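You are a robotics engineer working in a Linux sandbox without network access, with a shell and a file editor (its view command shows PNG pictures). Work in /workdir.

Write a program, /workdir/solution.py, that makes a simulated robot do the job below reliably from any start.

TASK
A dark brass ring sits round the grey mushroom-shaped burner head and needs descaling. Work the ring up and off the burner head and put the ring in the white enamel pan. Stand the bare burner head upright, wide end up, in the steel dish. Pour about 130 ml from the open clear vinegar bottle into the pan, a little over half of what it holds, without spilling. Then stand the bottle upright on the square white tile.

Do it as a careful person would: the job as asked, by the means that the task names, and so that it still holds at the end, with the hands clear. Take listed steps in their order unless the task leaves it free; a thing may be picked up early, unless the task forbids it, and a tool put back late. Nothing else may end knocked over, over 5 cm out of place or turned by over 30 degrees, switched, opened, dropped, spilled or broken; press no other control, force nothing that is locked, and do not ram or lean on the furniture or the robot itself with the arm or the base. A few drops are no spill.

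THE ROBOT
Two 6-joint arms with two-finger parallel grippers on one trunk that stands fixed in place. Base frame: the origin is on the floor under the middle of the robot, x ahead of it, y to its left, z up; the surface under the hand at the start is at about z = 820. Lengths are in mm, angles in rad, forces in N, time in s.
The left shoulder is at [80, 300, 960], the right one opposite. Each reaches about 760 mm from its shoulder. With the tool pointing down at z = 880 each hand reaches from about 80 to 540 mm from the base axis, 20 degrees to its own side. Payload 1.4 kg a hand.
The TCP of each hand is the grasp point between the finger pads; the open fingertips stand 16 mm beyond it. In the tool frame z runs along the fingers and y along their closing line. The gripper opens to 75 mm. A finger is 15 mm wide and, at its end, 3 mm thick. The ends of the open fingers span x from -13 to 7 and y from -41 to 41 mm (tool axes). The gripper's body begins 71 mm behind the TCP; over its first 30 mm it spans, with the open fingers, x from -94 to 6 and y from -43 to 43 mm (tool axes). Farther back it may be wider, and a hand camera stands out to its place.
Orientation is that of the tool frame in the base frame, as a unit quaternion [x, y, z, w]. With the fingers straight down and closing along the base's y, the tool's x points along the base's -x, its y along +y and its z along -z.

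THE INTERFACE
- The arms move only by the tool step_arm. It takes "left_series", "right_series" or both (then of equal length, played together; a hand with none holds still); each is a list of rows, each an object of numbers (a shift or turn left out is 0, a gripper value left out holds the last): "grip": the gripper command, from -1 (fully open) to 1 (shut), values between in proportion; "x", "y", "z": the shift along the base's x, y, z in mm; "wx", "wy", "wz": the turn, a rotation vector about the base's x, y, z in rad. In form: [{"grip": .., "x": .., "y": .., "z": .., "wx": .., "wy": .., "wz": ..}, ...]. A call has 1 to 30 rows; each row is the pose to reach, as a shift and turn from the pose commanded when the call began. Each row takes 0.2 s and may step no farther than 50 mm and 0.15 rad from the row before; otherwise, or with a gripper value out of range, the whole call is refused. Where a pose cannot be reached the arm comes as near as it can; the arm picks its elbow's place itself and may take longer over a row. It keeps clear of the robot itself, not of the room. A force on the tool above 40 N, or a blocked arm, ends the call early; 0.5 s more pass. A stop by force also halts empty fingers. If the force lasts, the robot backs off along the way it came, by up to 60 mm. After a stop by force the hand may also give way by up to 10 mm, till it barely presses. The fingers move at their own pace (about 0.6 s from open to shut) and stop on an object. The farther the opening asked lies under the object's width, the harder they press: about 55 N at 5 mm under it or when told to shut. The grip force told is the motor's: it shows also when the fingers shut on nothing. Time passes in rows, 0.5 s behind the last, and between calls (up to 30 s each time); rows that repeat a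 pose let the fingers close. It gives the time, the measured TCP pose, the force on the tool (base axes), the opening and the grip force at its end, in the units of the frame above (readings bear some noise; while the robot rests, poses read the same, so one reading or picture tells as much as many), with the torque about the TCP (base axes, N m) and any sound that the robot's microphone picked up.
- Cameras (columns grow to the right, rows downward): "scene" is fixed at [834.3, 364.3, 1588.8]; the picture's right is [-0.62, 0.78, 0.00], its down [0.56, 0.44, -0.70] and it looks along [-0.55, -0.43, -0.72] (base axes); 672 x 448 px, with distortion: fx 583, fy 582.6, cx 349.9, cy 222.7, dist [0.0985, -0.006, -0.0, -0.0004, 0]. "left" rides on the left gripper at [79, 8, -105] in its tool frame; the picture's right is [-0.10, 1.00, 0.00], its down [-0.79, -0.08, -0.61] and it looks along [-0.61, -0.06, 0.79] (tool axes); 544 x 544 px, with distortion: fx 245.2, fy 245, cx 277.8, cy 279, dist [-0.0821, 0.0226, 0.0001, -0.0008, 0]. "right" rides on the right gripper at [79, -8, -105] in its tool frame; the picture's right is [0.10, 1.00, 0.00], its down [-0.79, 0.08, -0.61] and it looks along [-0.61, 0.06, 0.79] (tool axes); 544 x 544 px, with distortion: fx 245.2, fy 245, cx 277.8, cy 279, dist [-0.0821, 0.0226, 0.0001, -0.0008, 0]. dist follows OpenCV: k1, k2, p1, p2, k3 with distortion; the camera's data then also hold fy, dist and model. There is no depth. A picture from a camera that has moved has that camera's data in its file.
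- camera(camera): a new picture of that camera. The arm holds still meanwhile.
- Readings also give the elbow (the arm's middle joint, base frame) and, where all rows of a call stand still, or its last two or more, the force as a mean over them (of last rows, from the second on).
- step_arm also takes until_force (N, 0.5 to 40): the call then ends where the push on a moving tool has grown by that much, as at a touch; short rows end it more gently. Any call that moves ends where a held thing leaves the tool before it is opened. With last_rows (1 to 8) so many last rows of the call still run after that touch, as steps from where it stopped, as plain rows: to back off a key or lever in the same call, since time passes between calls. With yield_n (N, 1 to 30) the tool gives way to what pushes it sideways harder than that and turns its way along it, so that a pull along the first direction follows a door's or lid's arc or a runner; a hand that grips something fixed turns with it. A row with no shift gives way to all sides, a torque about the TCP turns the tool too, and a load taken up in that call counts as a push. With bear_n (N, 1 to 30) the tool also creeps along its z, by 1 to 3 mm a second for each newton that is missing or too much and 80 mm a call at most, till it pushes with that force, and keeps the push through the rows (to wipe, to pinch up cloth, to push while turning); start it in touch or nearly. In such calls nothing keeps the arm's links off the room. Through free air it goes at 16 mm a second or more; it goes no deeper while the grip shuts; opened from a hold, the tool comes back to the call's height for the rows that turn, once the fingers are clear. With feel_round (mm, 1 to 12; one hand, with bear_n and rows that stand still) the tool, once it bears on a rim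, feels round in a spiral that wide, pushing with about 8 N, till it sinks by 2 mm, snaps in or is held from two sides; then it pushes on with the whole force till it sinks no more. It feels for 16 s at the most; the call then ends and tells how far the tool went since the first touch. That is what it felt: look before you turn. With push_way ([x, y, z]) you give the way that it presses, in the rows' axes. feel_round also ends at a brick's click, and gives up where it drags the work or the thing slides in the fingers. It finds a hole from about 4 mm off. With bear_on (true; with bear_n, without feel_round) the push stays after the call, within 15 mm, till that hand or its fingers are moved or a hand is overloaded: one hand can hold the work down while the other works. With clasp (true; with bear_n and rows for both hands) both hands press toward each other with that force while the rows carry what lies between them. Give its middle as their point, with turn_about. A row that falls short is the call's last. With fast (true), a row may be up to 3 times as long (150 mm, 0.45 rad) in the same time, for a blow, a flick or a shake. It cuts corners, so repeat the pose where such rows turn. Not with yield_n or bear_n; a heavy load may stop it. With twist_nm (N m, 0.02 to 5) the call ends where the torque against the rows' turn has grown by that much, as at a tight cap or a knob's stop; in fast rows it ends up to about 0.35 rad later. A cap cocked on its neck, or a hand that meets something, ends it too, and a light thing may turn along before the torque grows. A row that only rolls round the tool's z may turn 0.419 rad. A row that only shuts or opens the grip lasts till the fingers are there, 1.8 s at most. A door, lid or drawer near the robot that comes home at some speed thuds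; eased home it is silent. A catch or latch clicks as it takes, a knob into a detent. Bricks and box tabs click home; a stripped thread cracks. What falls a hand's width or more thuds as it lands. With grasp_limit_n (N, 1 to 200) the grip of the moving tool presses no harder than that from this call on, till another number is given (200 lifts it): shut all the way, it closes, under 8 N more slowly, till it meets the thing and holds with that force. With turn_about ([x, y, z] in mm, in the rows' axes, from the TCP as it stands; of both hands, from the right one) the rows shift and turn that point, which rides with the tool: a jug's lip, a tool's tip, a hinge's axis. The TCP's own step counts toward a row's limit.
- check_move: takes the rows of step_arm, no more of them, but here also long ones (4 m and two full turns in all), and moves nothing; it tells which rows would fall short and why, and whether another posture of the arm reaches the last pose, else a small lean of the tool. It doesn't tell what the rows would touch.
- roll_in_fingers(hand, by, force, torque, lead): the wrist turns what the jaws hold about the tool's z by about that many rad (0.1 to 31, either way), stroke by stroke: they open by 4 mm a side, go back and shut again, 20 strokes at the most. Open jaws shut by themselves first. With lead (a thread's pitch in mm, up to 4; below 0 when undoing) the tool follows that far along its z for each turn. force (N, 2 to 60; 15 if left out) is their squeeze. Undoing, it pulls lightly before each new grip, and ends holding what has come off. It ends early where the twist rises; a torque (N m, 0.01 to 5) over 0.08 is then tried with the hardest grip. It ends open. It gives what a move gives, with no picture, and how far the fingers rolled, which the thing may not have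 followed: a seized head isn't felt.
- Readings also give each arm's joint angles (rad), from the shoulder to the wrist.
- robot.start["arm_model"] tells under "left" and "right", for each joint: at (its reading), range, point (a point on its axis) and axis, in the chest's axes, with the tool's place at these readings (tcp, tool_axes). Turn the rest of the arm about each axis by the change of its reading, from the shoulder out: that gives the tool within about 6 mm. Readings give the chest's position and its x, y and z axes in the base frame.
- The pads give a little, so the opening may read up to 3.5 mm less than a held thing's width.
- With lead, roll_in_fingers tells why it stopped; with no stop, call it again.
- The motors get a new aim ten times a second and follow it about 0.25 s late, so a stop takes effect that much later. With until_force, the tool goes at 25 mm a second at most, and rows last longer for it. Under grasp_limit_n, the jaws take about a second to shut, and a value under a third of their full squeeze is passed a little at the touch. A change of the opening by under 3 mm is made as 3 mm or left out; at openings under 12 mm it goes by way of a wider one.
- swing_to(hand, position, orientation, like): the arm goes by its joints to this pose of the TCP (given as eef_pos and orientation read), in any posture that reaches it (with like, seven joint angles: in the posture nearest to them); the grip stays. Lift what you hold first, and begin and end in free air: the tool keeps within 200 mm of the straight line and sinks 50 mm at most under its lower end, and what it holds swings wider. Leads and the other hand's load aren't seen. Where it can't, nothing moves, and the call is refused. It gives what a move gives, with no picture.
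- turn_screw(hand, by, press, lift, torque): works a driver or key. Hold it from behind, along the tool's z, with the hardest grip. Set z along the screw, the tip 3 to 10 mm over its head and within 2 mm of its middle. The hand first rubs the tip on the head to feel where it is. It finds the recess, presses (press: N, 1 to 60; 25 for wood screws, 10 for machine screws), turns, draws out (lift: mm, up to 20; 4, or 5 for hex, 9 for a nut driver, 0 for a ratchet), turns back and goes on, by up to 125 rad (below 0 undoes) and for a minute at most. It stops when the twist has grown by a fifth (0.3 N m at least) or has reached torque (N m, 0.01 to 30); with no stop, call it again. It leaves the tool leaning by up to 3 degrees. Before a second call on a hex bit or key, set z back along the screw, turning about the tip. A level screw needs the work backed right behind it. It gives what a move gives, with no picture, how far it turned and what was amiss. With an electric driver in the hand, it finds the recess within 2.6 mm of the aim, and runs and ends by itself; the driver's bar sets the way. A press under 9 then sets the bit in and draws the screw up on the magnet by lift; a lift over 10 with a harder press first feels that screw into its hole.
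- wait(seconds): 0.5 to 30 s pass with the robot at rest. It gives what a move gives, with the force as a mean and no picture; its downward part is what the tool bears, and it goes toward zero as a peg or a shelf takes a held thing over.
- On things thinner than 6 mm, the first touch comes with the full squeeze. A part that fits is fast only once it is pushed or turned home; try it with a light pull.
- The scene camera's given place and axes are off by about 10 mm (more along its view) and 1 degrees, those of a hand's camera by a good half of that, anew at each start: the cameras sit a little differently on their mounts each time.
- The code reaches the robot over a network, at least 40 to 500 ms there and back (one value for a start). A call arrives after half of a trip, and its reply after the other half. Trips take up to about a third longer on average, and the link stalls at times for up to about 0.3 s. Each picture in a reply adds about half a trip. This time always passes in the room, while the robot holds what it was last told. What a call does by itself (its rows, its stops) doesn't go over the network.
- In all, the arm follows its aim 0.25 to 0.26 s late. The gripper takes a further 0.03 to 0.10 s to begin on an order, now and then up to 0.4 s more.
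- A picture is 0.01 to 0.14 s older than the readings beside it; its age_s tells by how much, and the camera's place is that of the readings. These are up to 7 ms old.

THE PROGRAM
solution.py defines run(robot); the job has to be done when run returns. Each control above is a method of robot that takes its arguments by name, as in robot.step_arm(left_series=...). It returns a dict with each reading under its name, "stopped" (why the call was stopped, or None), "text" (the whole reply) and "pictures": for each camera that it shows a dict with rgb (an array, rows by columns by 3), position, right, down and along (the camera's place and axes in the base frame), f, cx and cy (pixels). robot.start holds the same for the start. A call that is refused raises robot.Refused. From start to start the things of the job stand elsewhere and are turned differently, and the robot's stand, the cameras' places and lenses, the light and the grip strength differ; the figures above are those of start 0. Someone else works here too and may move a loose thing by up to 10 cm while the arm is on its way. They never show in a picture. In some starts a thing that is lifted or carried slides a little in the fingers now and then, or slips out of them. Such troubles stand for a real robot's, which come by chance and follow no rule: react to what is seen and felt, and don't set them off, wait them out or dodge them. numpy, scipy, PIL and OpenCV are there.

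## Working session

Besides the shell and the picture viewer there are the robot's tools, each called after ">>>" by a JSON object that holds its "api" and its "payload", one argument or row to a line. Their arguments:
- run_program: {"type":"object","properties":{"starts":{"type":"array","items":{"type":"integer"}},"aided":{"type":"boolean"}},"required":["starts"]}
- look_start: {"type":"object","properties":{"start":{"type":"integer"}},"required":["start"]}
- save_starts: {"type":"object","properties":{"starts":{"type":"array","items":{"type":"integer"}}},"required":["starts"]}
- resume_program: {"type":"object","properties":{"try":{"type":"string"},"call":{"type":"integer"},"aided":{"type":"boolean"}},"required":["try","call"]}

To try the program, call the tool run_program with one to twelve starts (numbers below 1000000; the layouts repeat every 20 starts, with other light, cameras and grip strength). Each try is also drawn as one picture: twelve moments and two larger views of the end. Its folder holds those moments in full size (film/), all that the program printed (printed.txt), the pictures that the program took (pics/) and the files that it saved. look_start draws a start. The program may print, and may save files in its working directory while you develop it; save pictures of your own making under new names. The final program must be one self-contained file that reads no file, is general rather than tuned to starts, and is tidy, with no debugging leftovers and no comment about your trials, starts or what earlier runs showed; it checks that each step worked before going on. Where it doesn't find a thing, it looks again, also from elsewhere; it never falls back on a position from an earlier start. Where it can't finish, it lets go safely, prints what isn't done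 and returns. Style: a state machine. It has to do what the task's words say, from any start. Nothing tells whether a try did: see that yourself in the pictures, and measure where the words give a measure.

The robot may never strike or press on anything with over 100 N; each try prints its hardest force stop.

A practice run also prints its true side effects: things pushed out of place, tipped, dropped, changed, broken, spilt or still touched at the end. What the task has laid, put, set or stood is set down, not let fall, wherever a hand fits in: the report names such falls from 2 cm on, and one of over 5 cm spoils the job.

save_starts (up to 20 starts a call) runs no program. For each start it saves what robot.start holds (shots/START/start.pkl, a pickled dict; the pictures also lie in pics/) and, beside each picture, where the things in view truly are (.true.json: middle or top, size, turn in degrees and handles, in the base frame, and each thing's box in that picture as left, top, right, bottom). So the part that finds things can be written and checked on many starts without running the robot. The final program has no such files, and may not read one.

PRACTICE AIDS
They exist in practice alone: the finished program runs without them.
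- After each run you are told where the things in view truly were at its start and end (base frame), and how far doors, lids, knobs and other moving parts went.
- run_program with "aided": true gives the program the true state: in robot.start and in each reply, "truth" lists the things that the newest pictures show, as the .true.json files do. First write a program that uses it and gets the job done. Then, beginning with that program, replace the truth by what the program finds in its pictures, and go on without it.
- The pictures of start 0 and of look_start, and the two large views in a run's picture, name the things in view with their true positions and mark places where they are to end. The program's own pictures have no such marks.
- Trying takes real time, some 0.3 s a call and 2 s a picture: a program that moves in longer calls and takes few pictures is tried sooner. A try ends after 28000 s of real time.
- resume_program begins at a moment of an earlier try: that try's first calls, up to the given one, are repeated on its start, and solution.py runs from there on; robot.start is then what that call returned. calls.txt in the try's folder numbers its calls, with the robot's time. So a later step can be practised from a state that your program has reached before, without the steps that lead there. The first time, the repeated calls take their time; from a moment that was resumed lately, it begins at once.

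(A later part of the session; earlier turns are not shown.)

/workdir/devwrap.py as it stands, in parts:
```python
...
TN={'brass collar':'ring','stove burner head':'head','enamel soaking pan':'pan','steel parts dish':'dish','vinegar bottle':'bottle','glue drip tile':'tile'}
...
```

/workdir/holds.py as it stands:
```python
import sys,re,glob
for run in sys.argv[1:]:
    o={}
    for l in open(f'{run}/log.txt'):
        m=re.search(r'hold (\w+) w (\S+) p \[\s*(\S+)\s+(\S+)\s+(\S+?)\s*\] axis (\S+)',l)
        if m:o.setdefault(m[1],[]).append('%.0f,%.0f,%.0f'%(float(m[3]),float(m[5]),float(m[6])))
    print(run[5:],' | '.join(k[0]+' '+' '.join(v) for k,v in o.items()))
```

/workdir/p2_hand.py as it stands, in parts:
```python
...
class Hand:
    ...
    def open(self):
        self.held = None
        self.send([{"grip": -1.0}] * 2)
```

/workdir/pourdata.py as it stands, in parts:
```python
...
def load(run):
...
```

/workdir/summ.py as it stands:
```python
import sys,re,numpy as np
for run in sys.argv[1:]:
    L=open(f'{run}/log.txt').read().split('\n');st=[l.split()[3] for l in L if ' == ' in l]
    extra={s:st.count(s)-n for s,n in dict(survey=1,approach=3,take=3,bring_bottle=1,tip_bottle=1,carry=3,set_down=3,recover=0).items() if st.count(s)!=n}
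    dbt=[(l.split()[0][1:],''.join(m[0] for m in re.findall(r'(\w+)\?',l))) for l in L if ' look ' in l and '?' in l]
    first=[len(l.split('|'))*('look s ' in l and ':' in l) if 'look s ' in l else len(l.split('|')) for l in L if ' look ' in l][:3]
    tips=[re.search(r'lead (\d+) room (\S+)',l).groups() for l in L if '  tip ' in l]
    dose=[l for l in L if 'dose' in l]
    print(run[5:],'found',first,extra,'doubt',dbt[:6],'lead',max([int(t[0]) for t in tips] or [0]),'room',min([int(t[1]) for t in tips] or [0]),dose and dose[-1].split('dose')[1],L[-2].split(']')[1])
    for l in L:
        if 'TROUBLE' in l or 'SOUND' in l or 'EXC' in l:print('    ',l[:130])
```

>>> {"api": "run_program", "payload": {
  "starts": [23,25,30,31,32,34,35,36,37,38,39,45],
  "aided": true
}}

```text
start 23: the program ran to its end; ended at 206 s after 143 calls; force stops 0; side effects: none; picture: runs/013_start23/film.png
truly, at the start (base frame, mm): brass collar middle [550.0, 0.0, 837.0], turned -90.0 degrees; enamel soaking pan middle [680.0, 10.0, 848.0], turned -90.0 degrees; stove burner head middle [550.0, 0.0, 845.0], turned -90.0 degrees; steel parts dish middle [494.0, 136.0, 841.0], turned 10.0 degrees; vinegar bottle middle [580.0, -161.0, 907.0], turned -160.0 degrees; glue drip tile middle [468.0, -185.0, 823.0], turned 103.0 degrees; vice screw bar middle [393.0, 480.0, 866.0], turned to 0.0 degrees (shut 0.0, open 200.0); vice jaw middle [468.0, 480.0, 890.0], slid to 0.0 (shut 0.0, open 80.0); vinegar bottle cap middle [610.0, -250.0, 827.0], turned -90.0 degrees; half-inch spanner middle [792.0, 170.0, 823.0], turned 1.0 degrees; three-eighths spanner middle [792.0, 120.0, 823.0], turned -6.0 degrees
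truly, at the end (base frame, mm): brass collar middle [672.0, 4.0, 841.0], turned -94.0 degrees; enamel soaking pan middle [680.0, 10.0, 848.0], turned -90.0 degrees; stove burner head middle [497.0, 141.0, 859.0], turned -66.0 degrees; steel parts dish middle [494.0, 136.0, 841.0], turned 10.0 degrees; vinegar bottle middle [474.0, -184.0, 913.0], turned -162.0 degrees; glue drip tile middle [468.0, -185.0, 823.0], turned 103.0 degrees; vice screw bar middle [393.0, 480.0, 866.0], turned to 0.0 degrees (shut 0.0, open 200.0); vice jaw middle [468.0, 480.0, 890.0], slid to 0.0 (shut 0.0, open 80.0); vinegar bottle cap middle [610.0, -250.0, 827.0], turned -90.0 degrees; filler cap middle [763.0, -353.0, 968.0], turned -90.0 degrees
truly, parts that move: vice screw bar turns from 0 (shut) to 200 (open) degrees: 0 at the start, 0 to 0 on the way, 0 at the end; vice jaw slides from 0 (shut) to 80 (open) mm: 0 at the start, 0 to 0 on the way, 0 at the end; left mantle holder turns from 0 (shut) to 8 (open) degrees: 0 at the start, 0 to 0 on the way, 0 at the end
About 132 ml have been poured.

start 25: the program ran to its end; ended at 252 s after 146 calls; force stops 0; side effects: none; picture: runs/013_start25/film.png
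truly, at the start (base frame, mm): brass collar middle [550.0, 0.0, 837.0], turned -90.0 degrees; enamel soaking pan middle [680.0, 10.0, 848.0], turned -90.0 degrees; stove burner head middle [550.0, 0.0, 845.0], turned -90.0 degrees; steel parts dish middle [558.0, 209.0, 841.0], turned -107.0 degrees; vinegar bottle middle [579.0, -163.0, 907.0], turned 75.0 degrees; glue drip tile middle [466.0, -130.0, 823.0], turned 4.0 degrees; vice screw bar middle [393.0, 480.0, 866.0], turned to 0.0 degrees (shut 0.0, open 200.0); vice jaw middle [468.0, 480.0, 890.0], slid to 0.0 (shut 0.0, open 80.0); vinegar bottle cap middle [610.0, -250.0, 827.0], turned -90.0 degrees; half-inch spanner middle [792.0, 170.0, 823.0], turned 1.0 degrees; three-eighths spanner middle [792.0, 120.0, 823.0], turned -6.0 degrees
truly, at the end (base frame, mm): brass collar middle [686.0, 11.0, 841.0], turned -81.0 degrees; enamel soaking pan middle [680.0, 10.0, 848.0], turned -90.0 degrees; stove burner head middle [558.0, 209.0, 859.0], turned -91.0 degrees; steel parts dish middle [558.0, 209.0, 841.0], turned -107.0 degrees; vinegar bottle middle [464.0, -131.0, 913.0], turned 78.0 degrees; glue drip tile middle [466.0, -130.0, 823.0], turned 4.0 degrees; vice screw bar middle [393.0, 480.0, 866.0], turned to 0.0 degrees (shut 0.0, open 200.0); vice jaw middle [468.0, 480.0, 890.0], slid to 0.0 (shut 0.0, open 80.0); vinegar bottle cap middle [610.0, -250.0, 827.0], turned -90.0 degrees; filler cap middle [763.0, -353.0, 968.0], turned -90.0 degrees
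truly, parts that move: vice screw bar turns from 0 (shut) to 200 (open) degrees: 0 at the start, 0 to 0 on the way, 0 at the end; vice jaw slides from 0 (shut) to 80 (open) mm: 0 at the start, 0 to 0 on the way, 0 at the end; generator jam nut turns from 0 (shut) to 1440 (open) degrees: 0 at the start, 0 to 0 on the way, 0 at the end; left mantle holder turns from 0 (shut) to 8 (open) degrees: 0 at the start, 0 to 0 on the way, 0 at the end; lantern bail turns from 0 (shut) to 160 (open) degrees: -0 at the start, -0 to -0 on the way, -0 at the end
About 134 ml have been poured.

start 30: the program ran to its end; ended at 270 s after 167 calls; force stops 0; side effects: none; picture: runs/013_start30/film.png
truly, at the start (base frame, mm): brass collar middle [500.0, 0.0, 837.0], turned -90.0 degrees; enamel soaking pan middle [630.0, 10.0, 848.0], turned -90.0 degrees; stove burner head middle [500.0, 0.0, 845.0], turned -90.0 degrees; steel parts dish middle [489.0, 186.0, 841.0], turned -95.0 degrees; vinegar bottle middle [601.0, -164.0, 907.0], turned -94.0 degrees; glue drip tile middle [422.0, -264.0, 823.0], turned -31.0 degrees; vinegar bottle cap middle [560.0, -250.0, 827.0], turned -90.0 degrees; vice jaw middle [418.0, 480.0, 890.0], slid to 0.0 (shut 0.0, open 80.0); vice screw bar middle [343.0, 480.0, 866.0], turned to 0.0 degrees (shut 0.0, open 200.0); filler cap middle [713.0, -353.0, 968.0], turned -90.0 degrees; half-inch spanner middle [742.0, 170.0, 823.0], turned 1.0 degrees; three-eighths spanner middle [742.0, 120.0, 823.0], turned -6.0 degrees; pressure lantern middle [790.0, -350.0, 1052.0], turned -90.0 degrees; plywood work stand middle [800.0, -369.0, 852.0], turned -84.0 degrees; lantern bail middle [820.0, -392.0, 1003.0],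 turned to -0.0 degrees (shut 0.0, open 160.0); hard foam pad middle [830.0, -128.0, 840.0], turned -90.0 degrees
truly, at the end (base frame, mm): brass collar middle [632.0, 11.0, 841.0], turned -101.0 degrees; enamel soaking pan middle [630.0, 10.0, 848.0], turned -90.0 degrees; stove burner head middle [493.0, 186.0, 859.0], turned -92.0 degrees; steel parts dish middle [489.0, 186.0, 841.0], turned -95.0 degrees; vinegar bottle middle [424.0, -262.0, 913.0], turned -112.0 degrees; glue drip tile middle [422.0, -264.0, 823.0], turned -31.0 degrees; vinegar bottle cap middle [560.0, -250.0, 827.0], turned -90.0 degrees; vice jaw middle [418.0, 480.0, 890.0], slid to 0.0 (shut 0.0, open 80.0); vice screw bar middle [343.0, 480.0, 866.0], turned to 0.0 degrees (shut 0.0, open 200.0); filler cap middle [713.0, -353.0, 968.0], turned -90.0 degrees; looped generator tube middle [780.0, -354.0, 1069.0], turned -90.0 degrees; lantern mantle middle [801.0, -326.0, 1089.0], turned -90.0 degrees; generator jam nut middle [792.0, -356.0, 1023.0], turned to 0.0 degrees (shut 0.0, open 1440.0); half-inch spanner middle [742.0, 170.0, 823.0], turned 1.0 degrees
truly, parts that move: vice jaw slides from 0 (shut) to 80 (open) mm: 0 at the start, 0 to 0 on the way, 0 at the end; vice screw bar turns from 0 (shut) to 200 (open) degrees: 0 at the start, 0 to 0 on the way, 0 at the end; lantern bail turns from 0 (shut) to 160 (open) degrees: -0 at the start, -0 to -0 on the way, -0 at the end; generator jam nut turns from 0 (shut) to 1440 (open) degrees: 0 at the start, 0 to 0 on the way, 0 at the end; left mantle holder turns from 0 (shut) to 8 (open) degrees: 0 at the start, 0 to 0 on the way, 0 at the end; fuel valve wheel turns from 0 (shut) to 180 (open) degrees: 0 at the start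, 0 to 0 on the way, 0 at the end
lift: stopped in row 9 (left hand): the held thing left the tool; the commanded pose is now the measured one
About 131 ml have been poured.

start 31: the program ran to its end; ended at 242 s after 173 calls; force stops 0; side effects: none; picture: runs/013_start31/film.png
truly, at the start (base frame, mm): brass collar middle [450.0, 0.0, 837.0], turned -90.0 degrees; enamel soaking pan middle [580.0, 10.0, 848.0], turned -90.0 degrees; stove burner head middle [450.0, 0.0, 845.0], turned -90.0 degrees; steel parts dish middle [451.0, 207.0, 841.0], turned 169.0 degrees; vinegar bottle middle [573.0, -129.0, 907.0], turned 132.0 degrees; glue drip tile middle [375.0, -160.0, 823.0], turned -64.0 degrees; vinegar bottle cap middle [510.0, -250.0, 827.0], turned -90.0 degrees; vice jaw middle [368.0, 480.0, 890.0], slid to 0.0 (shut 0.0, open 80.0); vice screw bar middle [293.0, 480.0, 866.0], turned to 0.0 degrees (shut 0.0, open 200.0); filler cap middle [663.0, -353.0, 968.0], turned -90.0 degrees; pressure lantern middle [740.0, -350.0, 1052.0], turned -90.0 degrees; plywood work stand middle [750.0, -369.0, 852.0], turned -84.0 degrees; fuel valve wheel middle [754.0, -426.0, 989.0], turned to 0.0 degrees (shut 0.0, open 180.0); lantern bail middle [770.0, -392.0, 1003.0], turned to -0.0 degrees (shut 0.0, open 160.0); hard foam pad middle [780.0, -128.0, 840.0], turned -90.0 degrees; hood nut middle [831.0, -222.0, 890.0], turned -90.0 degrees
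truly, at the end (base frame, mm): brass collar middle [579.0, 7.0, 841.0], turned -78.0 degrees; enamel soaking pan middle [580.0, 10.0, 848.0], turned -90.0 degrees; stove burner head middle [453.0, 208.0, 859.0], turned -24.0 degrees; steel parts dish middle [451.0, 207.0, 841.0], turned 169.0 degrees; vinegar bottle middle [381.0, -158.0, 913.0], turned 133.0 degrees; glue drip tile middle [375.0, -160.0, 823.0], turned -64.0 degrees; vinegar bottle cap middle [510.0, -250.0, 827.0], turned -90.0 degrees; vice jaw middle [368.0, 480.0, 890.0], slid to 0.0 (shut 0.0, open 80.0); vice screw bar middle [293.0, 480.0, 866.0], turned to 0.0 degrees (shut 0.0, open 200.0); filler cap middle [663.0, -353.0, 968.0], turned -90.0 degrees; looped generator tube middle [730.0, -354.0, 1069.0], turned -90.0 degrees; lantern mantle middle [751.0, -326.0, 1089.0], turned -90.0 degrees; generator jam nut middle [742.0, -356.0, 1023.0], turned to 0.0 degrees (shut 0.0, open 1440.0); half-inch spanner middle [692.0, 170.0, 823.0], turned 1.0 degrees; lantern mantle middle [751.0, -369.0, 1088.0], turned -90.0 degrees; three-eighths spanner middle [692.0, 120.0, 823.0], turned -6.0 degrees
truly, parts that move: vice jaw slides from 0 (shut) to 80 (open) mm: 0 at the start, 0 to 0 on the way, 0 at the end; vice screw bar turns from 0 (shut) to 200 (open) degrees: 0 at the start, 0 to 0 on the way, 0 at the end; fuel valve wheel turns from 0 (shut) to 180 (open) degrees: 0 at the start, 0 to 0 on the way, 0 at the end; lantern bail turns from 0 (shut) to 160 (open) degrees: -0 at the start, -0 to -0 on the way, -0 at the end; generator jam nut turns from 0 (shut) to 1440 (open) degrees: 0 at the start, 0 to 0 on the way, 0 at the end; right mantle holder turns from 0 (shut) to 8 (open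) degrees: -0 at the start, -0 to -0 on the way, -0 at the end; left mantle holder turns from 0 (shut) to 8 (open) degrees: 0 at the start, 0 to 0 on the way, 0 at the end
carry: stopped in row 7 (left hand): the held thing left the tool; the commanded pose is now the measured one
About 133 ml have been poured.

start 32: the program ran to its end; ended at 223 s after 139 calls; force stops 0; side effects: none; picture: runs/013_start32/film.png
truly, at the start (base frame, mm): brass collar middle [450.0, 0.0, 837.0], turned -90.0 degrees; enamel soaking pan middle [580.0, 10.0, 848.0], turned -90.0 degrees; stove burner head middle [450.0, 0.0, 845.0], turned -90.0 degrees; steel parts dish middle [480.0, 199.0, 841.0], turned -104.0 degrees; vinegar bottle middle [523.0, -168.0, 907.0], turned -87.0 degrees; glue drip tile middle [367.0, -210.0, 823.0], turned -172.0 degrees; vinegar bottle cap middle [510.0, -250.0, 827.0], turned -90.0 degrees; vice jaw middle [368.0, 480.0, 890.0], slid to 0.0 (shut 0.0, open 80.0); vice screw bar middle [293.0, 480.0, 866.0], turned to 0.0 degrees (shut 0.0, open 200.0); filler cap middle [663.0, -353.0, 968.0], turned -90.0 degrees; half-inch spanner middle [692.0, 170.0, 823.0], turned 1.0 degrees; three-eighths spanner middle [692.0, 120.0, 823.0], turned -6.0 degrees; pressure lantern middle [740.0, -350.0, 1052.0], turned -90.0 degrees; plywood work stand middle [750.0, -369.0, 852.0], turned -84.0 degrees; lantern bail middle [770.0, -392.0, 1003.0], turned to -0.0 degrees (shut 0.0, open 160.0); hard foam pad middle [780.0, -128.0, 840.0], turned -90.0 degrees
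truly, at the end (base frame, mm): brass collar middle [583.0, 10.0, 841.0], turned -86.0 degrees; enamel soaking pan middle [580.0, 10.0, 848.0], turned -90.0 degrees; stove burner head middle [481.0, 199.0, 859.0], turned -97.0 degrees; steel parts dish middle [480.0, 199.0, 841.0], turned -104.0 degrees; vinegar bottle middle [375.0, -207.0, 913.0], turned -106.0 degrees; glue drip tile middle [367.0, -210.0, 823.0], turned -172.0 degrees; vinegar bottle cap middle [510.0, -250.0, 827.0], turned -90.0 degrees; vice jaw middle [368.0, 480.0, 890.0], slid to 0.0 (shut 0.0, open 80.0); vice screw bar middle [293.0, 480.0, 866.0], turned to 0.0 degrees (shut 0.0, open 200.0); filler cap middle [663.0, -353.0, 968.0], turned -90.0 degrees; looped generator tube middle [730.0, -354.0, 1069.0], turned -90.0 degrees; lantern mantle middle [751.0, -326.0, 1089.0], turned -90.0 degrees; generator jam nut middle [742.0, -356.0, 1023.0], turned to 0.0 degrees (shut 0.0, open 1440.0); left mantle holder middle [751.0, -328.0, 1112.0], turned to 0.0 degrees (shut 0.0, open 8.0); lantern mantle middle [751.0, -369.0, 1088.0], turned -90.0 degrees; right mantle holder middle [751.0, -371.0, 1112.0], turned to -0.0 degrees (shut 0.0, open 8.0)
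truly, parts that move: vice jaw slides from 0 (shut) to 80 (open) mm: 0 at the start, 0 to 0 on the way, 0 at the end; vice screw bar turns from 0 (shut) to 200 (open) degrees: 0 at the start, 0 to 0 on the way, 0 at the end; lantern bail turns from 0 (shut) to 160 (open) degrees: -0 at the start, -0 to -0 on the way, -0 at the end; generator jam nut turns from 0 (shut) to 1440 (open) degrees: 0 at the start, 0 to 0 on the way, 0 at the end; right mantle holder turns from 0 (shut) to 8 (open) degrees: -0 at the start, -0 to -0 on the way, -0 at the end; left mantle holder turns from 0 (shut) to 8 (open) degrees: 0 at the start, 0 to 0 on the way, 0 at the end; fuel valve wheel turns from 0 (shut) to 180 (open) degrees: 0 at the start, 0 to 0 on the way, 0 at the end
About 130 ml have been poured.

start 34: the program did not end by itself; ended at 432 s after 240 calls; force stops 0; side effects: stove burner tipped; picture: runs/013_start34/film.png
truly, at the start (base frame, mm): brass collar middle [500.0, -50.0, 837.0], turned -90.0 degrees; enamel soaking pan middle [630.0, -40.0, 848.0], turned -90.0 degrees; stove burner head middle [500.0, -50.0, 845.0], turned -90.0 degrees; steel parts dish middle [452.0, 137.0, 841.0], turned -175.0 degrees; vinegar bottle middle [601.0, -232.0, 907.0], turned -88.0 degrees; glue drip tile middle [441.0, -198.0, 823.0], turned -146.0 degrees; vice jaw middle [418.0, 430.0, 890.0], slid to 0.0 (shut 0.0, open 80.0); vinegar bottle cap middle [560.0, -300.0, 827.0], turned -90.0 degrees; vice screw bar middle [343.0, 430.0, 866.0], turned to 0.0 degrees (shut 0.0, open 200.0); three-eighths spanner middle [742.0, 70.0, 823.0], turned -6.0 degrees; filler cap middle [713.0, -403.0, 968.0], turned -90.0 degrees; steel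 stove plate middle [900.0, 280.0, 824.0], turned -96.0 degrees; pressure lantern middle [790.0, -400.0, 1052.0], turned -90.0 degrees; plywood work stand middle [800.0, -419.0, 852.0], turned -84.0 degrees; hard foam pad middle [830.0, -178.0, 840.0], turned -90.0 degrees
truly, at the end (base frame, mm): brass collar middle [632.0, -41.0, 841.0], turned -86.0 degrees; enamel soaking pan middle [630.0, -40.0, 848.0], turned -90.0 degrees; stove burner head middle [440.0, 157.0, 859.0], turned 113.0 degrees; steel parts dish middle [452.0, 137.0, 841.0], turned -175.0 degrees; vinegar bottle middle [601.0, -232.0, 907.0], turned -88.0 degrees; glue drip tile middle [441.0, -198.0, 823.0], turned -146.0 degrees; vice jaw middle [418.0, 430.0, 890.0], slid to 0.0 (shut 0.0, open 80.0); vice screw bar middle [343.0, 430.0, 866.0], turned to 0.0 degrees (shut 0.0, open 200.0); vinegar bottle cap middle [560.0, -300.0, 827.0], turned -90.0 degrees; filler cap middle [713.0, -403.0, 968.0], turned -90.0 degrees; half-inch spanner middle [742.0, 120.0, 823.0], turned 1.0 degrees; looped generator tube middle [780.0, -404.0, 1069.0], turned -90.0 degrees
truly, parts that move: vice jaw slides from 0 (shut) to 80 (open) mm: 0 at the start, 0 to 0 on the way, 0 at the end; vice screw bar turns from 0 (shut) to 200 (open) degrees: 0 at the start, 0 to 0 on the way, 0 at the end; lantern bail turns from 0 (shut) to 160 (open) degrees: -0 at the start, -0 to -0 on the way, -0 at the end; left mantle holder turns from 0 (shut) to 8 (open) degrees: 0 at the start, 0 to 0 on the way, 0 at the end; fuel valve wheel turns from 0 (shut) to 180 (open) degrees: 0 at the start, 0 to 0 on the way, 0 at the end
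carry: stopped in row 13 (right hand): the held thing left the tool; the commanded pose is now the measured one
survey: the head is not to be seen
survey: the head is not to be seen
survey: the head is not to be seen
survey: the head is not to be seen
survey: the head is not to be seen
survey: the head is not to be seen
survey: the head is not to be seen
survey: the head is not to be seen

start 35: the program ran to its end; ended at 237 s after 145 calls; force stops 0; side effects: none; picture: runs/013_start35/film.png
truly, at the start (base frame, mm): brass collar middle [500.0, -100.0, 837.0], turned -90.0 degrees; enamel soaking pan middle [630.0, -90.0, 848.0], turned -90.0 degrees; stove burner head middle [500.0, -100.0, 845.0], turned -90.0 degrees; steel parts dish middle [440.0, 97.0, 841.0], turned 79.0 degrees; vinegar bottle middle [612.0, -230.0, 907.0], turned -2.0 degrees; glue drip tile middle [461.0, -323.0, 823.0], turned 74.0 degrees; vice jaw middle [418.0, 380.0, 890.0], slid to 0.0 (shut 0.0, open 80.0); vice screw bar middle [343.0, 380.0, 866.0], turned to 0.0 degrees (shut 0.0, open 200.0); vinegar bottle cap middle [560.0, -350.0, 827.0], turned -90.0 degrees; filler cap middle [713.0, -453.0, 968.0], turned -90.0 degrees; half-inch spanner middle [742.0, 70.0, 823.0], turned 1.0 degrees; three-eighths spanner middle [742.0, 20.0, 823.0], turned -6.0 degrees; hard foam pad middle [830.0, -228.0, 840.0], turned -90.0 degrees; pressure lantern middle [790.0, -450.0, 1052.0], turned -90.0 degrees; plywood work stand middle [800.0, -469.0, 852.0], turned -84.0 degrees
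truly, at the end (base frame, mm): brass collar middle [631.0, -90.0, 841.0], turned -83.0 degrees; enamel soaking pan middle [630.0, -90.0, 848.0], turned -90.0 degrees; stove burner head middle [442.0, 99.0, 859.0], turned -68.0 degrees; steel parts dish middle [440.0, 97.0, 841.0], turned 79.0 degrees; vinegar bottle middle [467.0, -326.0, 913.0], turned -13.0 degrees; glue drip tile middle [461.0, -323.0, 823.0], turned 74.0 degrees; vice jaw middle [418.0, 380.0, 890.0], slid to 0.0 (shut 0.0, open 80.0); vice screw bar middle [343.0, 380.0, 866.0], turned to 0.0 degrees (shut 0.0, open 200.0); vinegar bottle cap middle [560.0, -350.0, 827.0], turned -90.0 degrees; filler cap middle [713.0, -453.0, 968.0], turned -90.0 degrees
truly, parts that move: vice jaw slides from 0 (shut) to 80 (open) mm: 0 at the start, 0 to 0 on the way, 0 at the end; vice screw bar turns from 0 (shut) to 200 (open) degrees: 0 at the start, 0 to 0 on the way, 0 at the end; generator jam nut turns from 0 (shut) to 1440 (open) degrees: 0 at the start, 0 to 0 on the way, 0 at the end; lantern bail turns from 0 (shut) to 160 (open) degrees: -0 at the start, -0 to -0 on the way, -0 at the end; fuel valve wheel turns from 0 (shut) to 180 (open) degrees: 0 at the start, 0 to 0 on the way, 0 at the end
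About 134 ml have been poured.

start 36: the program ran to its end; ended at 202 s after 143 calls; force stops 0; side effects: none; picture: runs/013_start36/film.png
truly, at the start (base frame, mm): brass collar middle [500.0, 0.0, 837.0], turned -90.0 degrees; enamel soaking pan middle [630.0, 10.0, 848.0], turned -90.0 degrees; stove burner head middle [500.0, 0.0, 845.0], turned -90.0 degrees; steel parts dish middle [442.0, 188.0, 841.0], turned 105.0 degrees; vinegar bottle middle [569.0, -167.0, 907.0], turned 141.0 degrees; glue drip tile middle [418.0, -162.0, 823.0], turned 154.0 degrees; vinegar bottle cap middle [560.0, -250.0, 827.0], turned -90.0 degrees; vice jaw middle [418.0, 480.0, 890.0], slid to 0.0 (shut 0.0, open 80.0); vice screw bar middle [343.0, 480.0, 866.0], turned to 0.0 degrees (shut 0.0, open 200.0); half-inch spanner middle [742.0, 170.0, 823.0], turned 1.0 degrees; three-eighths spanner middle [742.0, 120.0, 823.0], turned -6.0 degrees; pressure lantern middle [790.0, -350.0, 1052.0], turned -90.0 degrees; plywood work stand middle [800.0, -369.0, 852.0], turned -84.0 degrees; fuel valve wheel middle [804.0, -426.0, 989.0], turned to 0.0 degrees (shut 0.0, open 180.0); lantern bail middle [820.0, -392.0, 1003.0], turned to -0.0 degrees (shut 0.0, open 160.0)
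truly, at the end (base frame, mm): brass collar middle [632.0, 11.0, 841.0], turned -101.0 degrees; enamel soaking pan middle [630.0, 10.0, 848.0], turned -90.0 degrees; stove burner head middle [441.0, 190.0, 859.0], turned -93.0 degrees; steel parts dish middle [442.0, 188.0, 841.0], turned 105.0 degrees; vinegar bottle middle [419.0, -163.0, 913.0], turned 146.0 degrees; glue drip tile middle [418.0, -162.0, 823.0], turned 154.0 degrees; vinegar bottle cap middle [560.0, -250.0, 827.0], turned -90.0 degrees; vice jaw middle [418.0, 480.0, 890.0], slid to 0.0 (shut 0.0, open 80.0); vice screw bar middle [343.0, 480.0, 866.0], turned to 0.0 degrees (shut 0.0, open 200.0); filler cap middle [713.0, -353.0, 968.0], turned -90.0 degrees; looped generator tube middle [780.0, -354.0, 1069.0], turned -90.0 degrees; half-inch spanner middle [742.0, 170.0, 823.0], turned 1.0 degrees; lantern mantle middle [801.0, -326.0, 1089.0], turned -90.0 degrees
truly, parts that move: vice jaw slides from 0 (shut) to 80 (open) mm: 0 at the start, 0 to 0 on the way, 0 at the end; vice screw bar turns from 0 (shut) to 200 (open) degrees: 0 at the start, 0 to 0 on the way, 0 at the end; fuel valve wheel turns from 0 (shut) to 180 (open) degrees: 0 at the start, 0 to 0 on the way, 0 at the end; lantern bail turns from 0 (shut) to 160 (open) degrees: -0 at the start, -0 to -0 on the way, -0 at the end; generator jam nut turns from 0 (shut) to 1440 (open) degrees: 0 at the start, 0 to 0 on the way, 0 at the end; left mantle holder turns from 0 (shut) to 8 (open) degrees: 0 at the start, 0 to 0 on the way, 0 at the end
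About 133 ml have been poured.

start 37: the program ran to its end; ended at 256 s after 151 calls; force stops 0; side effects: none; picture: runs/013_start37/film.png
truly, at the start (base frame, mm): brass collar middle [500.0, -50.0, 837.0], turned -90.0 degrees; enamel soaking pan middle [630.0, -40.0, 848.0], turned -90.0 degrees; stove burner head middle [500.0, -50.0, 845.0], turned -90.0 degrees; steel parts dish middle [531.0, 151.0, 841.0], turned -72.0 degrees; vinegar bottle middle [599.0, -168.0, 907.0], turned 2.0 degrees; glue drip tile middle [443.0, -183.0, 823.0], turned -115.0 degrees; vice jaw middle [418.0, 430.0, 890.0], slid to 0.0 (shut 0.0, open 80.0); vinegar bottle cap middle [560.0, -300.0, 827.0], turned -90.0 degrees; half-inch spanner middle [742.0, 120.0, 823.0], turned 1.0 degrees; three-eighths spanner middle [742.0, 70.0, 823.0], turned -6.0 degrees; steel stove plate middle [900.0, 280.0, 824.0], turned -96.0 degrees; pressure lantern middle [790.0, -400.0, 1052.0], turned -90.0 degrees; plywood work stand middle [800.0, -419.0, 852.0], turned -84.0 degrees; hard foam pad middle [830.0, -178.0, 840.0], turned -90.0 degrees
truly, at the end (base frame, mm): brass collar middle [631.0, -42.0, 841.0], turned -75.0 degrees; enamel soaking pan middle [630.0, -40.0, 848.0], turned -90.0 degrees; stove burner head middle [534.0, 152.0, 859.0], turned -100.0 degrees; steel parts dish middle [531.0, 151.0, 841.0], turned -72.0 degrees; vinegar bottle middle [446.0, -182.0, 913.0], turned 5.0 degrees; glue drip tile middle [443.0, -183.0, 823.0], turned -115.0 degrees; vice jaw middle [418.0, 430.0, 890.0], slid to 0.0 (shut 0.0, open 80.0); vice screw bar middle [343.0, 430.0, 866.0], turned to 0.0 degrees (shut 0.0, open 200.0); vinegar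 bottle cap middle [560.0, -300.0, 827.0], turned -90.0 degrees; filler cap middle [713.0, -403.0, 968.0], turned -90.0 degrees
truly, parts that move: vice jaw slides from 0 (shut) to 80 (open) mm: 0 at the start, 0 to 0 on the way, 0 at the end; vice screw bar turns from 0 (shut) to 200 (open) degrees: 0 at the start, 0 to 0 on the way, 0 at the end; generator jam nut turns from 0 (shut) to 1440 (open) degrees: 0 at the start, 0 to 0 on the way, 0 at the end; left mantle holder turns from 0 (shut) to 8 (open) degrees: 0 at the start, 0 to 0 on the way, 0 at the end
About 133 ml have been poured.

start 38: the program ran to its end; ended at 395 s after 193 calls; force stops 0; side effects: vinegar bottle tipped; vinegar bottle is still touched; picture: runs/013_start38/film.png
truly, at the start (base frame, mm): brass collar middle [550.0, -100.0, 837.0], turned -90.0 degrees; enamel soaking pan middle [680.0, -90.0, 848.0], turned -90.0 degrees; stove burner head middle [550.0, -100.0, 845.0], turned -90.0 degrees; steel parts dish middle [491.0, 64.0, 841.0], turned -2.0 degrees; vinegar bottle middle [628.0, -286.0, 907.0], turned 101.0 degrees; glue drip tile middle [463.0, -303.0, 823.0], turned 79.0 degrees; vice screw bar middle [393.0, 380.0, 866.0], turned to 0.0 degrees (shut 0.0, open 200.0); vice jaw middle [468.0, 380.0, 890.0], slid to 0.0 (shut 0.0, open 80.0); vinegar bottle cap middle [610.0, -350.0, 827.0], turned -90.0 degrees; filler cap middle [763.0, -453.0, 968.0], turned -90.0 degrees
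truly, at the end (base frame, mm): brass collar middle [679.0, -92.0, 841.0], turned -81.0 degrees; enamel soaking pan middle [680.0, -90.0, 848.0], turned -90.0 degrees; stove burner head middle [493.0, 66.0, 859.0], turned -73.0 degrees; steel parts dish middle [491.0, 64.0, 841.0], turned -2.0 degrees; vinegar bottle middle [709.0, -179.0, 973.0], turned 162.0 degrees; glue drip tile middle [463.0, -303.0, 823.0], turned 79.0 degrees; hard foam pad middle [880.0, -228.0, 840.0], turned -90.0 degrees; vinegar bottle cap middle [610.0, -350.0, 827.0], turned -90.0 degrees; three-eighths spanner middle [792.0, 20.0, 823.0], turned -6.0 degrees; stove knob middle [950.0, -271.0, 878.0], turned -69.0 degrees; hood nut middle [931.0, -322.0, 890.0], turned -90.0 degrees; vice jaw middle [468.0, 380.0, 890.0], slid to 0.0 (shut 0.0, open 80.0); vice screw bar middle [393.0, 380.0, 866.0], turned to 0.0 degrees (shut 0.0, open 200.0); filler cap middle [763.0, -453.0, 968.0], turned -90.0 degrees; steel bench block middle [963.0, -146.0, 834.0], turned -49.0 degrees; half-inch spanner middle [792.0, 70.0, 823.0], turned 1.0 degrees
truly, parts that move: vice screw bar turns from 0 (shut) to 200 (open) degrees: 0 at the start, 0 to 0 on the way, 0 at the end; vice jaw slides from 0 (shut) to 80 (open) mm: 0 at the start, 0 to 0 on the way, 0 at the end; generator jam nut turns from 0 (shut) to 1440 (open) degrees: 0 at the start, 0 to 0 on the way, 0 at the end; left mantle holder turns from 0 (shut) to 8 (open) degrees: 0 at the start, 0 to 0 on the way, 0 at the end
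tip_bottle: the left hand has no free way
tip_bottle: the left hand has no free way
tip_bottle: the left hand has no free way
tip_bottle: the left hand has no free way
tip_bottle: the left hand has no free way
tip_bottle: the left hand has no free way
tip_bottle: the left hand has no free way
tip_bottle: the left hand has no free way
tip_bottle: the left hand has no free way
tip_bottle: the left hand has no free way
tip_bottle: the left hand has no free way
give_up: the right hand has no free way
Not done, or not seen to be: the bottle at the tile.
Not done: the pouring.
About 0 ml have been poured.

start 39: the program ran to its end; ended at 208 s after 135 calls; force stops 0; side effects: none; picture: runs/013_start39/film.png
truly, at the start (base frame, mm): brass collar middle [450.0, -50.0, 837.0], turned -90.0 degrees; enamel soaking pan middle [580.0, -40.0, 848.0], turned -90.0 degrees; stove burner head middle [450.0, -50.0, 845.0], turned -90.0 degrees; steel parts dish middle [449.0, 160.0, 841.0], turned 113.0 degrees; vinegar bottle middle [504.0, -201.0, 907.0], turned -11.0 degrees; glue drip tile middle [384.0, -264.0, 823.0], turned 63.0 degrees; vinegar bottle cap middle [510.0, -300.0, 827.0], turned -90.0 degrees; vice jaw middle [368.0, 430.0, 890.0], slid to 0.0 (shut 0.0, open 80.0); vice screw bar middle [293.0, 430.0, 866.0], turned to 0.0 degrees (shut 0.0, open 200.0); half-inch spanner middle [692.0, 120.0, 823.0], turned 1.0 degrees; filler cap middle [663.0, -403.0, 968.0], turned -90.0 degrees; three-eighths spanner middle [692.0, 70.0, 823.0], turned -6.0 degrees; steel stove plate middle [850.0, 280.0, 824.0], turned -96.0 degrees; pressure lantern middle [740.0, -400.0, 1052.0], turned -90.0 degrees; plywood work stand middle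 [750.0, -419.0, 852.0], turned -84.0 degrees; hard foam pad middle [780.0, -178.0, 840.0], turned -90.0 degrees
truly, at the end (base frame, mm): brass collar middle [579.0, -42.0, 841.0], turned -86.0 degrees; enamel soaking pan middle [580.0, -40.0, 848.0], turned -90.0 degrees; stove burner head middle [449.0, 161.0, 859.0], turned -53.0 degrees; steel parts dish middle [449.0, 160.0, 841.0], turned 113.0 degrees; vinegar bottle middle [389.0, -263.0, 913.0], turned -36.0 degrees; glue drip tile middle [384.0, -264.0, 823.0], turned 62.0 degrees; vice jaw middle [368.0, 430.0, 890.0], slid to 0.0 (shut 0.0, open 80.0); vinegar bottle cap middle [510.0, -300.0, 827.0], turned -90.0 degrees; vice screw bar middle [293.0, 430.0, 866.0], turned to 0.0 degrees (shut 0.0, open 200.0); filler cap middle [663.0, -403.0, 968.0], turned -90.0 degrees; looped generator tube middle [730.0, -404.0, 1069.0], turned -90.0 degrees; half-inch spanner middle [692.0, 120.0, 823.0], turned 1.0 degrees; lantern mantle middle [751.0, -376.0, 1089.0], turned -90.0 degrees; left mantle holder middle [751.0, -378.0, 1112.0], turned to 0.0 degrees (shut 0.0, open 8.0); generator jam nut middle [742.0, -406.0, 1023.0], turned to 0.0 degrees (shut 0.0, open 1440.0); three-eighths spanner middle [692.0, 70.0, 823.0], turned -6.0 degrees
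truly, parts that move: vice jaw slides from 0 (shut) to 80 (open) mm: 0 at the start, 0 to 0 on the way, 0 at the end; vice screw bar turns from 0 (shut) to 200 (open) degrees: 0 at the start, 0 to 0 on the way, 0 at the end; fuel valve wheel turns from 0 (shut) to 180 (open) degrees: 0 at the start, 0 to 0 on the way, 0 at the end; lantern bail turns from 0 (shut) to 160 (open) degrees: -0 at the start, -0 to -0 on the way, -0 at the end; left mantle holder turns from 0 (shut) to 8 (open) degrees: 0 at the start, 0 to 0 on the way, 0 at the end; generator jam nut turns from 0 (shut) to 1440 (open) degrees: 0 at the start, 0 to 0 on the way, 0 at the end
About 134 ml have been poured.

start 45: the program ran to its end; ended at 231 s after 147 calls; force stops 0; side effects: none; picture: runs/013_start45/film.png
truly, at the start (base frame, mm): brass collar middle [550.0, 0.0, 837.0], turned -90.0 degrees; enamel soaking pan middle [680.0, 10.0, 848.0], turned -90.0 degrees; stove burner head middle [550.0, 0.0, 845.0], turned -90.0 degrees; steel parts dish middle [558.0, 209.0, 841.0], turned -107.0 degrees; vinegar bottle middle [579.0, -163.0, 907.0], turned 75.0 degrees; glue drip tile middle [466.0, -130.0, 823.0], turned 4.0 degrees; vice screw bar middle [393.0, 480.0, 866.0], turned to 0.0 degrees (shut 0.0, open 200.0); vice jaw middle [468.0, 480.0, 890.0], slid to 0.0 (shut 0.0, open 80.0); vinegar bottle cap middle [610.0, -250.0, 827.0], turned -90.0 degrees; filler cap middle [763.0, -353.0, 968.0], turned -90.0 degrees; half-inch spanner middle [792.0, 170.0, 823.0], turned 1.0 degrees
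truly, at the end (base frame, mm): brass collar middle [683.0, 11.0, 841.0], turned -84.0 degrees; enamel soaking pan middle [680.0, 10.0, 848.0], turned -90.0 degrees; stove burner head middle [554.0, 210.0, 859.0], turned -90.0 degrees; steel parts dish middle [558.0, 209.0, 841.0], turned -107.0 degrees; vinegar bottle middle [466.0, -130.0, 913.0], turned 84.0 degrees; glue drip tile middle [466.0, -130.0, 823.0], turned 4.0 degrees; vice screw bar middle [393.0, 480.0, 866.0], turned to 0.0 degrees (shut 0.0, open 200.0); vice jaw middle [468.0, 480.0, 890.0], slid to 0.0 (shut 0.0, open 80.0); vinegar bottle cap middle [610.0, -250.0, 827.0], turned -90.0 degrees; filler cap middle [763.0, -353.0, 968.0], turned -90.0 degrees
truly, parts that move: vice screw bar turns from 0 (shut) to 200 (open) degrees: 0 at the start, 0 to 0 on the way, 0 at the end; vice jaw slides from 0 (shut) to 80 (open) mm: 0 at the start, 0 to 0 on the way, 0 at the end; generator jam nut turns from 0 (shut) to 1440 (open) degrees: 0 at the start, 0 to 0 on the way, 0 at the end; left mantle holder turns from 0 (shut) to 8 (open) degrees: 0 at the start, 0 to 0 on the way, 0 at the end
About 134 ml have been poured.
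```

```bash
cd /workdir; ls -la runs/013_start34 | head -12; tail -3 runs/013_start34/calls.txt | cut -c1-200; cat runs/013_start34/printed.txt | tail -3; free -m; python3 summ.py runs/013_start{23,25,30,31,32,35,36,37,38,39,45} | cut -c1-230 | uniq | head -30; python3 holds.py runs/013_start{23,25,30,31,45}
```

```text
total 1368
drwxr-xr-x  4 agent agent    4096 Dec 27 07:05 .
drwxr-xr-x 42 agent agent    4096 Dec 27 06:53 ..
-rw-r--r--  1 agent agent    4610 Jan  1  1970 calls.txt
drwxr-xr-x  2 agent agent    4096 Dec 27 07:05 film
-rw-r--r--  1 agent agent 1357509 Jan  1  1970 film.png
drwxr-xr-x  2 agent agent   12288 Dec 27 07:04 pics
-rw-r--r--  1 agent agent     392 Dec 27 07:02 printed.txt
-rw-r--r--  1 agent agent      94 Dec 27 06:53 solution.py
238 429.3 s step_arm
239 431.6 s step_arm
240 431.7 s camera
survey: the head is not to be seen
survey: the head is not to be seen
survey: the head is not to be seen
               total        used        free      shared  buff/cache   available
Mem:            3984         365        2645          13        1209        3619
Swap:              0           0           0
013_start23 found [2, 6, 6] {} doubt [] lead 31 room 25  tilt 92.2 true 92 rise 5.0 onsets [82.8 82.3 82.6] vol 132  cpu 53
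013_start25 found [2, 6, 6] {} doubt [] lead 36 room 27  tilt 92.6 true 93 rise 5.1 onsets [82.9 82.9 82.9] vol 134  cpu 53
013_start30 found [2, 6, 6] {'survey': 1, 'approach': 1, 'take': 1, 'recover': 1} doubt [] lead 30 room 32  tilt 93.0 true 93 rise 4.9 onsets [83.9 83.9 83.7] vol 131  cpu 53
     [22 60s] TROUBLE stopped in row 9 (left hand): the held thing left the tool; the commanded pose is now the measured one
013_start31 found [2, 6, 6] {'survey': 1, 'approach': 2, 'take': 1, 'carry': 1, 'recover': 1} doubt [] lead 32 room 37  tilt 93.3 true 92 rise 5.0 onsets [84.3 83.8 83.8] vol 133  cpu 56
     [55 90s] TROUBLE stopped in row 7 (left hand): the held thing left the tool; the commanded pose is now the measured one
013_start32 found [2, 6, 6] {} doubt [] lead 26 room 29  tilt 92.7 true 92 rise 5.0 onsets [84.3 83.  83.2] vol 130  cpu 49
013_start35 found [2, 6, 6] {} doubt [] lead 26 room 22  tilt 94.2 true 92 rise 5.1 onsets [85.9 84.7 84.5] vol 134  cpu 52
013_start36 found [2, 6, 6] {} doubt [] lead 29 room 28  tilt 92.1 true 93 rise 5.3 onsets [82.6 82.1 82.2] vol 133  cpu 51
013_start37 found [2, 6, 6] {} doubt [] lead 28 room 25  tilt 93.2 true 92 rise 4.9 onsets [84.2 83.5 83.7] vol 133  cpu 52
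013_start38 found [2, 6, 6] {'bring_bottle': 10, 'tip_bottle': 10, 'carry': -1, 'set_down': -1, 'recover': 10} doubt [] lead 29 room 25 []  cpu 74
     [103 187s] TROUBLE the left hand has no free way
     [112 208s] TROUBLE the left hand has no free way
     [121 228s] TROUBLE the left hand has no free way
     [130 249s] TROUBLE the left hand has no free way
     [139 270s] TROUBLE the left hand has no free way
     [148 290s] TROUBLE the left hand has no free way
     [157 311s] TROUBLE the left hand has no free way
     [166 332s] TROUBLE the left hand has no free way
     [175 353s] TROUBLE the left hand has no free way
     [184 374s] TROUBLE the left hand has no free way
     [193 395s] TROUBLE the left hand has no free way
     [193 395s] TROUBLE the right hand has no free way
013_start39 found [2, 6, 6] {} doubt [] lead 24 room 35  tilt 92.7 true 92 rise 4.9 onsets [82.9 83.1 83.3] vol 134  cpu 50
013_start45 found [2, 6, 6] {} doubt [] lead 32 room 22  tilt 93.7 true 93 rise 5.0 onsets [85.1 83.9 84.2] vol 134  cpu 53
013_start23 r 20,22,40 20,22,40 | h 18,27,50 18,24,54 | b 81,26,19 81,28,20 82,28,20 82,33,24 82,28,21
013_start25 r 16,26,50 16,25,50 | h 18,26,50 17,27,53 | b 79,31,22 80,31,21 80,28,21 80,31,20 85,28,20
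013_start30 r 19,26,49 23,22,48 | h 23,27,51 23,27,51 | b 82,26,19 82,27,19 83,27,19 82,27,19 81,27,20
013_start31 r 17,28,50 13,31,48 | h 19,27,52 21,26,53 21,27,52 | b 85,26,19 86,29,20 87,26,19 87,28,21 86,27,21
013_start45 r 22,22,39 21,23,39 | h 17,26,50 16,26,49 | b 81,30,22 82,29,20 81,25,18 82,29,18 81,29,20
```

```bash
cd /workdir; tail -1 runs/009_start25/log.txt runs/009_start23/log.txt 2>/dev/null || for s in 25 23; do tail -n1 runs/009_start$s/log.txt; done; ls -la --time-style=full-iso runs/013_start34/pics | awk '{print $7,$9}' | sort | sed -n '3p;4p;$p'; ls -la --time-style=full-iso runs/013_start34/ runs/013_start3[5-9]/printed.txt | awk '{print $7,$9}'; dmesg 2>/dev/null | tail -5; sed -n '/== tip_bottle/,$p' runs/013_start38/log.txt | head -8 | cut -c1-200; ps aux --sort=-rss | head -4 | cut -c1-150
```

```text
[281 566s] cpu 178
[282 472s] cpu 174
00:00:00.000000000 000_left.png
00:00:00.000000000 000_right.json
07:05:07.172630431 ..
07:08:04.988637931 runs/013_start35/printed.txt
07:06:21.964633586 runs/013_start36/printed.txt
07:07:07.844635521 runs/013_start37/printed.txt
07:02:47.152624525 runs/013_start38/printed.txt
07:08:06.916638012 runs/013_start39/printed.txt
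 
 
 
07:05:07.172630431 .
06:53:59.648602276 ..
00:00:00.000000000 calls.txt
07:05:07.084630427 film
00:00:00.000000000 film.png
07:04:51.348629764 pics
07:02:42.928624347 printed.txt
06:53:17.788811103 solution.py
[102 178s] == tip_bottle bottle
[103 187s]   tip 68.0 -> 67.5 err [0.3 0.6 0.2] [-0.1  0.2  0.2] lead 21 room 47
[103 187s] TROUBLE the left hand has no free way
[103 187s] == recover bottle
[103 187s] == right_bottle bottle
[104 195s]   tip 0.0 -> 0.7 err [ 0.4  0.6 -8. ] [0.2 0.7 0.2] lead 26 room 28
[107 195s] look slr pan +8-7 79:8/63:9/92:3 | tile +6-5 91:10/88:10/- | dish +11-6 70:9/76:10/- | ring +7-8 65:7/88:5/92:5 | head +11-7 29:8/42:9/-
[107 195s] hold bottle w 60.1 p [81.7  0.4 29.9] axis 19.5 -0.6 tilt 0.6 sup 0.35 err [12.  -5.9 -3.4] true tilt 1
USER       PID %CPU %MEM    VSZ   RSS TTY      STAT START   TIME COMMAND
root         1  0.4  0.3  65212 13324 ?        S<Ll 04:56   0:38 /process_api --firecracker-init --addr 0.0.0.0:2024 --max-ws-buffer-size 32768 --bloc
agent     3951  0.0  0.1   7112  4232 ?        R    07:08   0:00 ps aux --sort=-rss
```

```bash
cd /workdir; cat > jumps.py <<'EOF'
import pickle,sys,numpy as np
from devwrap import TN
for run in sys.argv[1:]:
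    try:st,calls,ex=pickle.load(open(f'{run}/rec.pkl','rb'))
    except Exception:continue
    last={}
    for i,(n,k,r) in enumerate([(0,0,st)]+calls):
        if 'left_grip_width' in r:w=min(r['left_grip_width'],r['right_grip_width'])
        for t in r.get('truth') or []:
            if t['name'] in TN:
                c=np.array(t['centre'])
                if t['name'] in last and np.linalg.norm(c-last[t['name']][0])>6 and w>73 and last[t['name']][1]>73:print(run,i,TN[t['name']],last[t['name']][0],c,t['tilt'])
                last[t['name']]=(c,w)
EOF
python3 jumps.py runs/00[89]* runs/013*; grep -A9 "== approach" runs/009_start21/log.txt | head -50 | grep -E "look|==" | cut -c1-210 | head; ls runs/013_start34/pics | sed -n '1,12p' | tr '\n' ' '; cat runs/013_start34/pics/004_scene.json 2>/dev/null| head -c 600
```

```text
runs/009_start21 46 head [500.   0. 845.] [499.  93. 845.] 0
runs/013_start31 66 head [471.  72. 845.] [375.  60. 845.] 0
[6 8s] == approach ring
[10 43s] look srl pan +3-4 90:10/85:9/76:7 | ring +4-2 76:9/84:8/78:7 | head +4-1 58:5/70:5/62:5 | tile +2-0 93:5/94:10/94:10 | dish +7-3 86:10/-/74:6 | bottle +1-3 59:10/61:10/67:4
[14 46s] look srl pan +3-4 89:10/85:9/69:5 | ring +5-2 78:6/84:5/80:7 | head +4-1 49:4/67:3/51:5 | tile +2-0 89:4/94:10/93:10 | dish +7-3 86:10/-/73:5 | bottle +1-3 58:10/61:10/73:2
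[14 46s] == take ring
[41 81s] == approach head
[45 86s] look srl pan +5-5 86:10/76:10/75:8 | head +5-2 37:8/48:9/45:9 | tile +3-1 82:4/94:10/94:10 | dish +9-5 87:10/-/64:6 | bottle +2-4 59:10/61:10/66:5 | ring +5-5 87:10/88:6/86:4
[49 89s] look srl pan +5-5 85:10/76:9/73:7 | head +8-2 31:8/-/52:9 | tile +3-1 59:3/94:10/93:10 | dish +9-4 87:10/-/64:5 | bottle +2-4 58:10/61:10/72:3 | ring +5-5 87:10/88:6/-
[49 89s] == choose head
[49 89s] == approach head
[53 94s] look srl pan +5-5 84:10/77:10/78:9 | head +8-2 38:8/49:9/60:9 | tile +3-1 90:3/94:10/95:2 | dish +9-4 86:10/74:3/76:9 | bottle +2-3 58:10/61:10/61:2 | ring +5-4 87:10/89:6/84:5
000_left.json 000_left.png 000_right.json 000_right.png 000_scene.json 000_scene.png 004_scene.json 004_scene.png 005_scene.json 005_scene.png 006_left.json 006_left.png {"position": [1025.3, 305.8, 1435.6], "right": [-0.518, 0.8554, 0.0], "down": [0.473, 0.2864, -0.8332], "along": [-0.7127, -0.4316, -0.553], "f": 598.6, "cx": 349.9, "cy": 222.7, "fy": 598.3, "dist": [0.0985, -0.006, -0.0, -0.0004, 0], "model": "radial", "age_s": 0.114}
```

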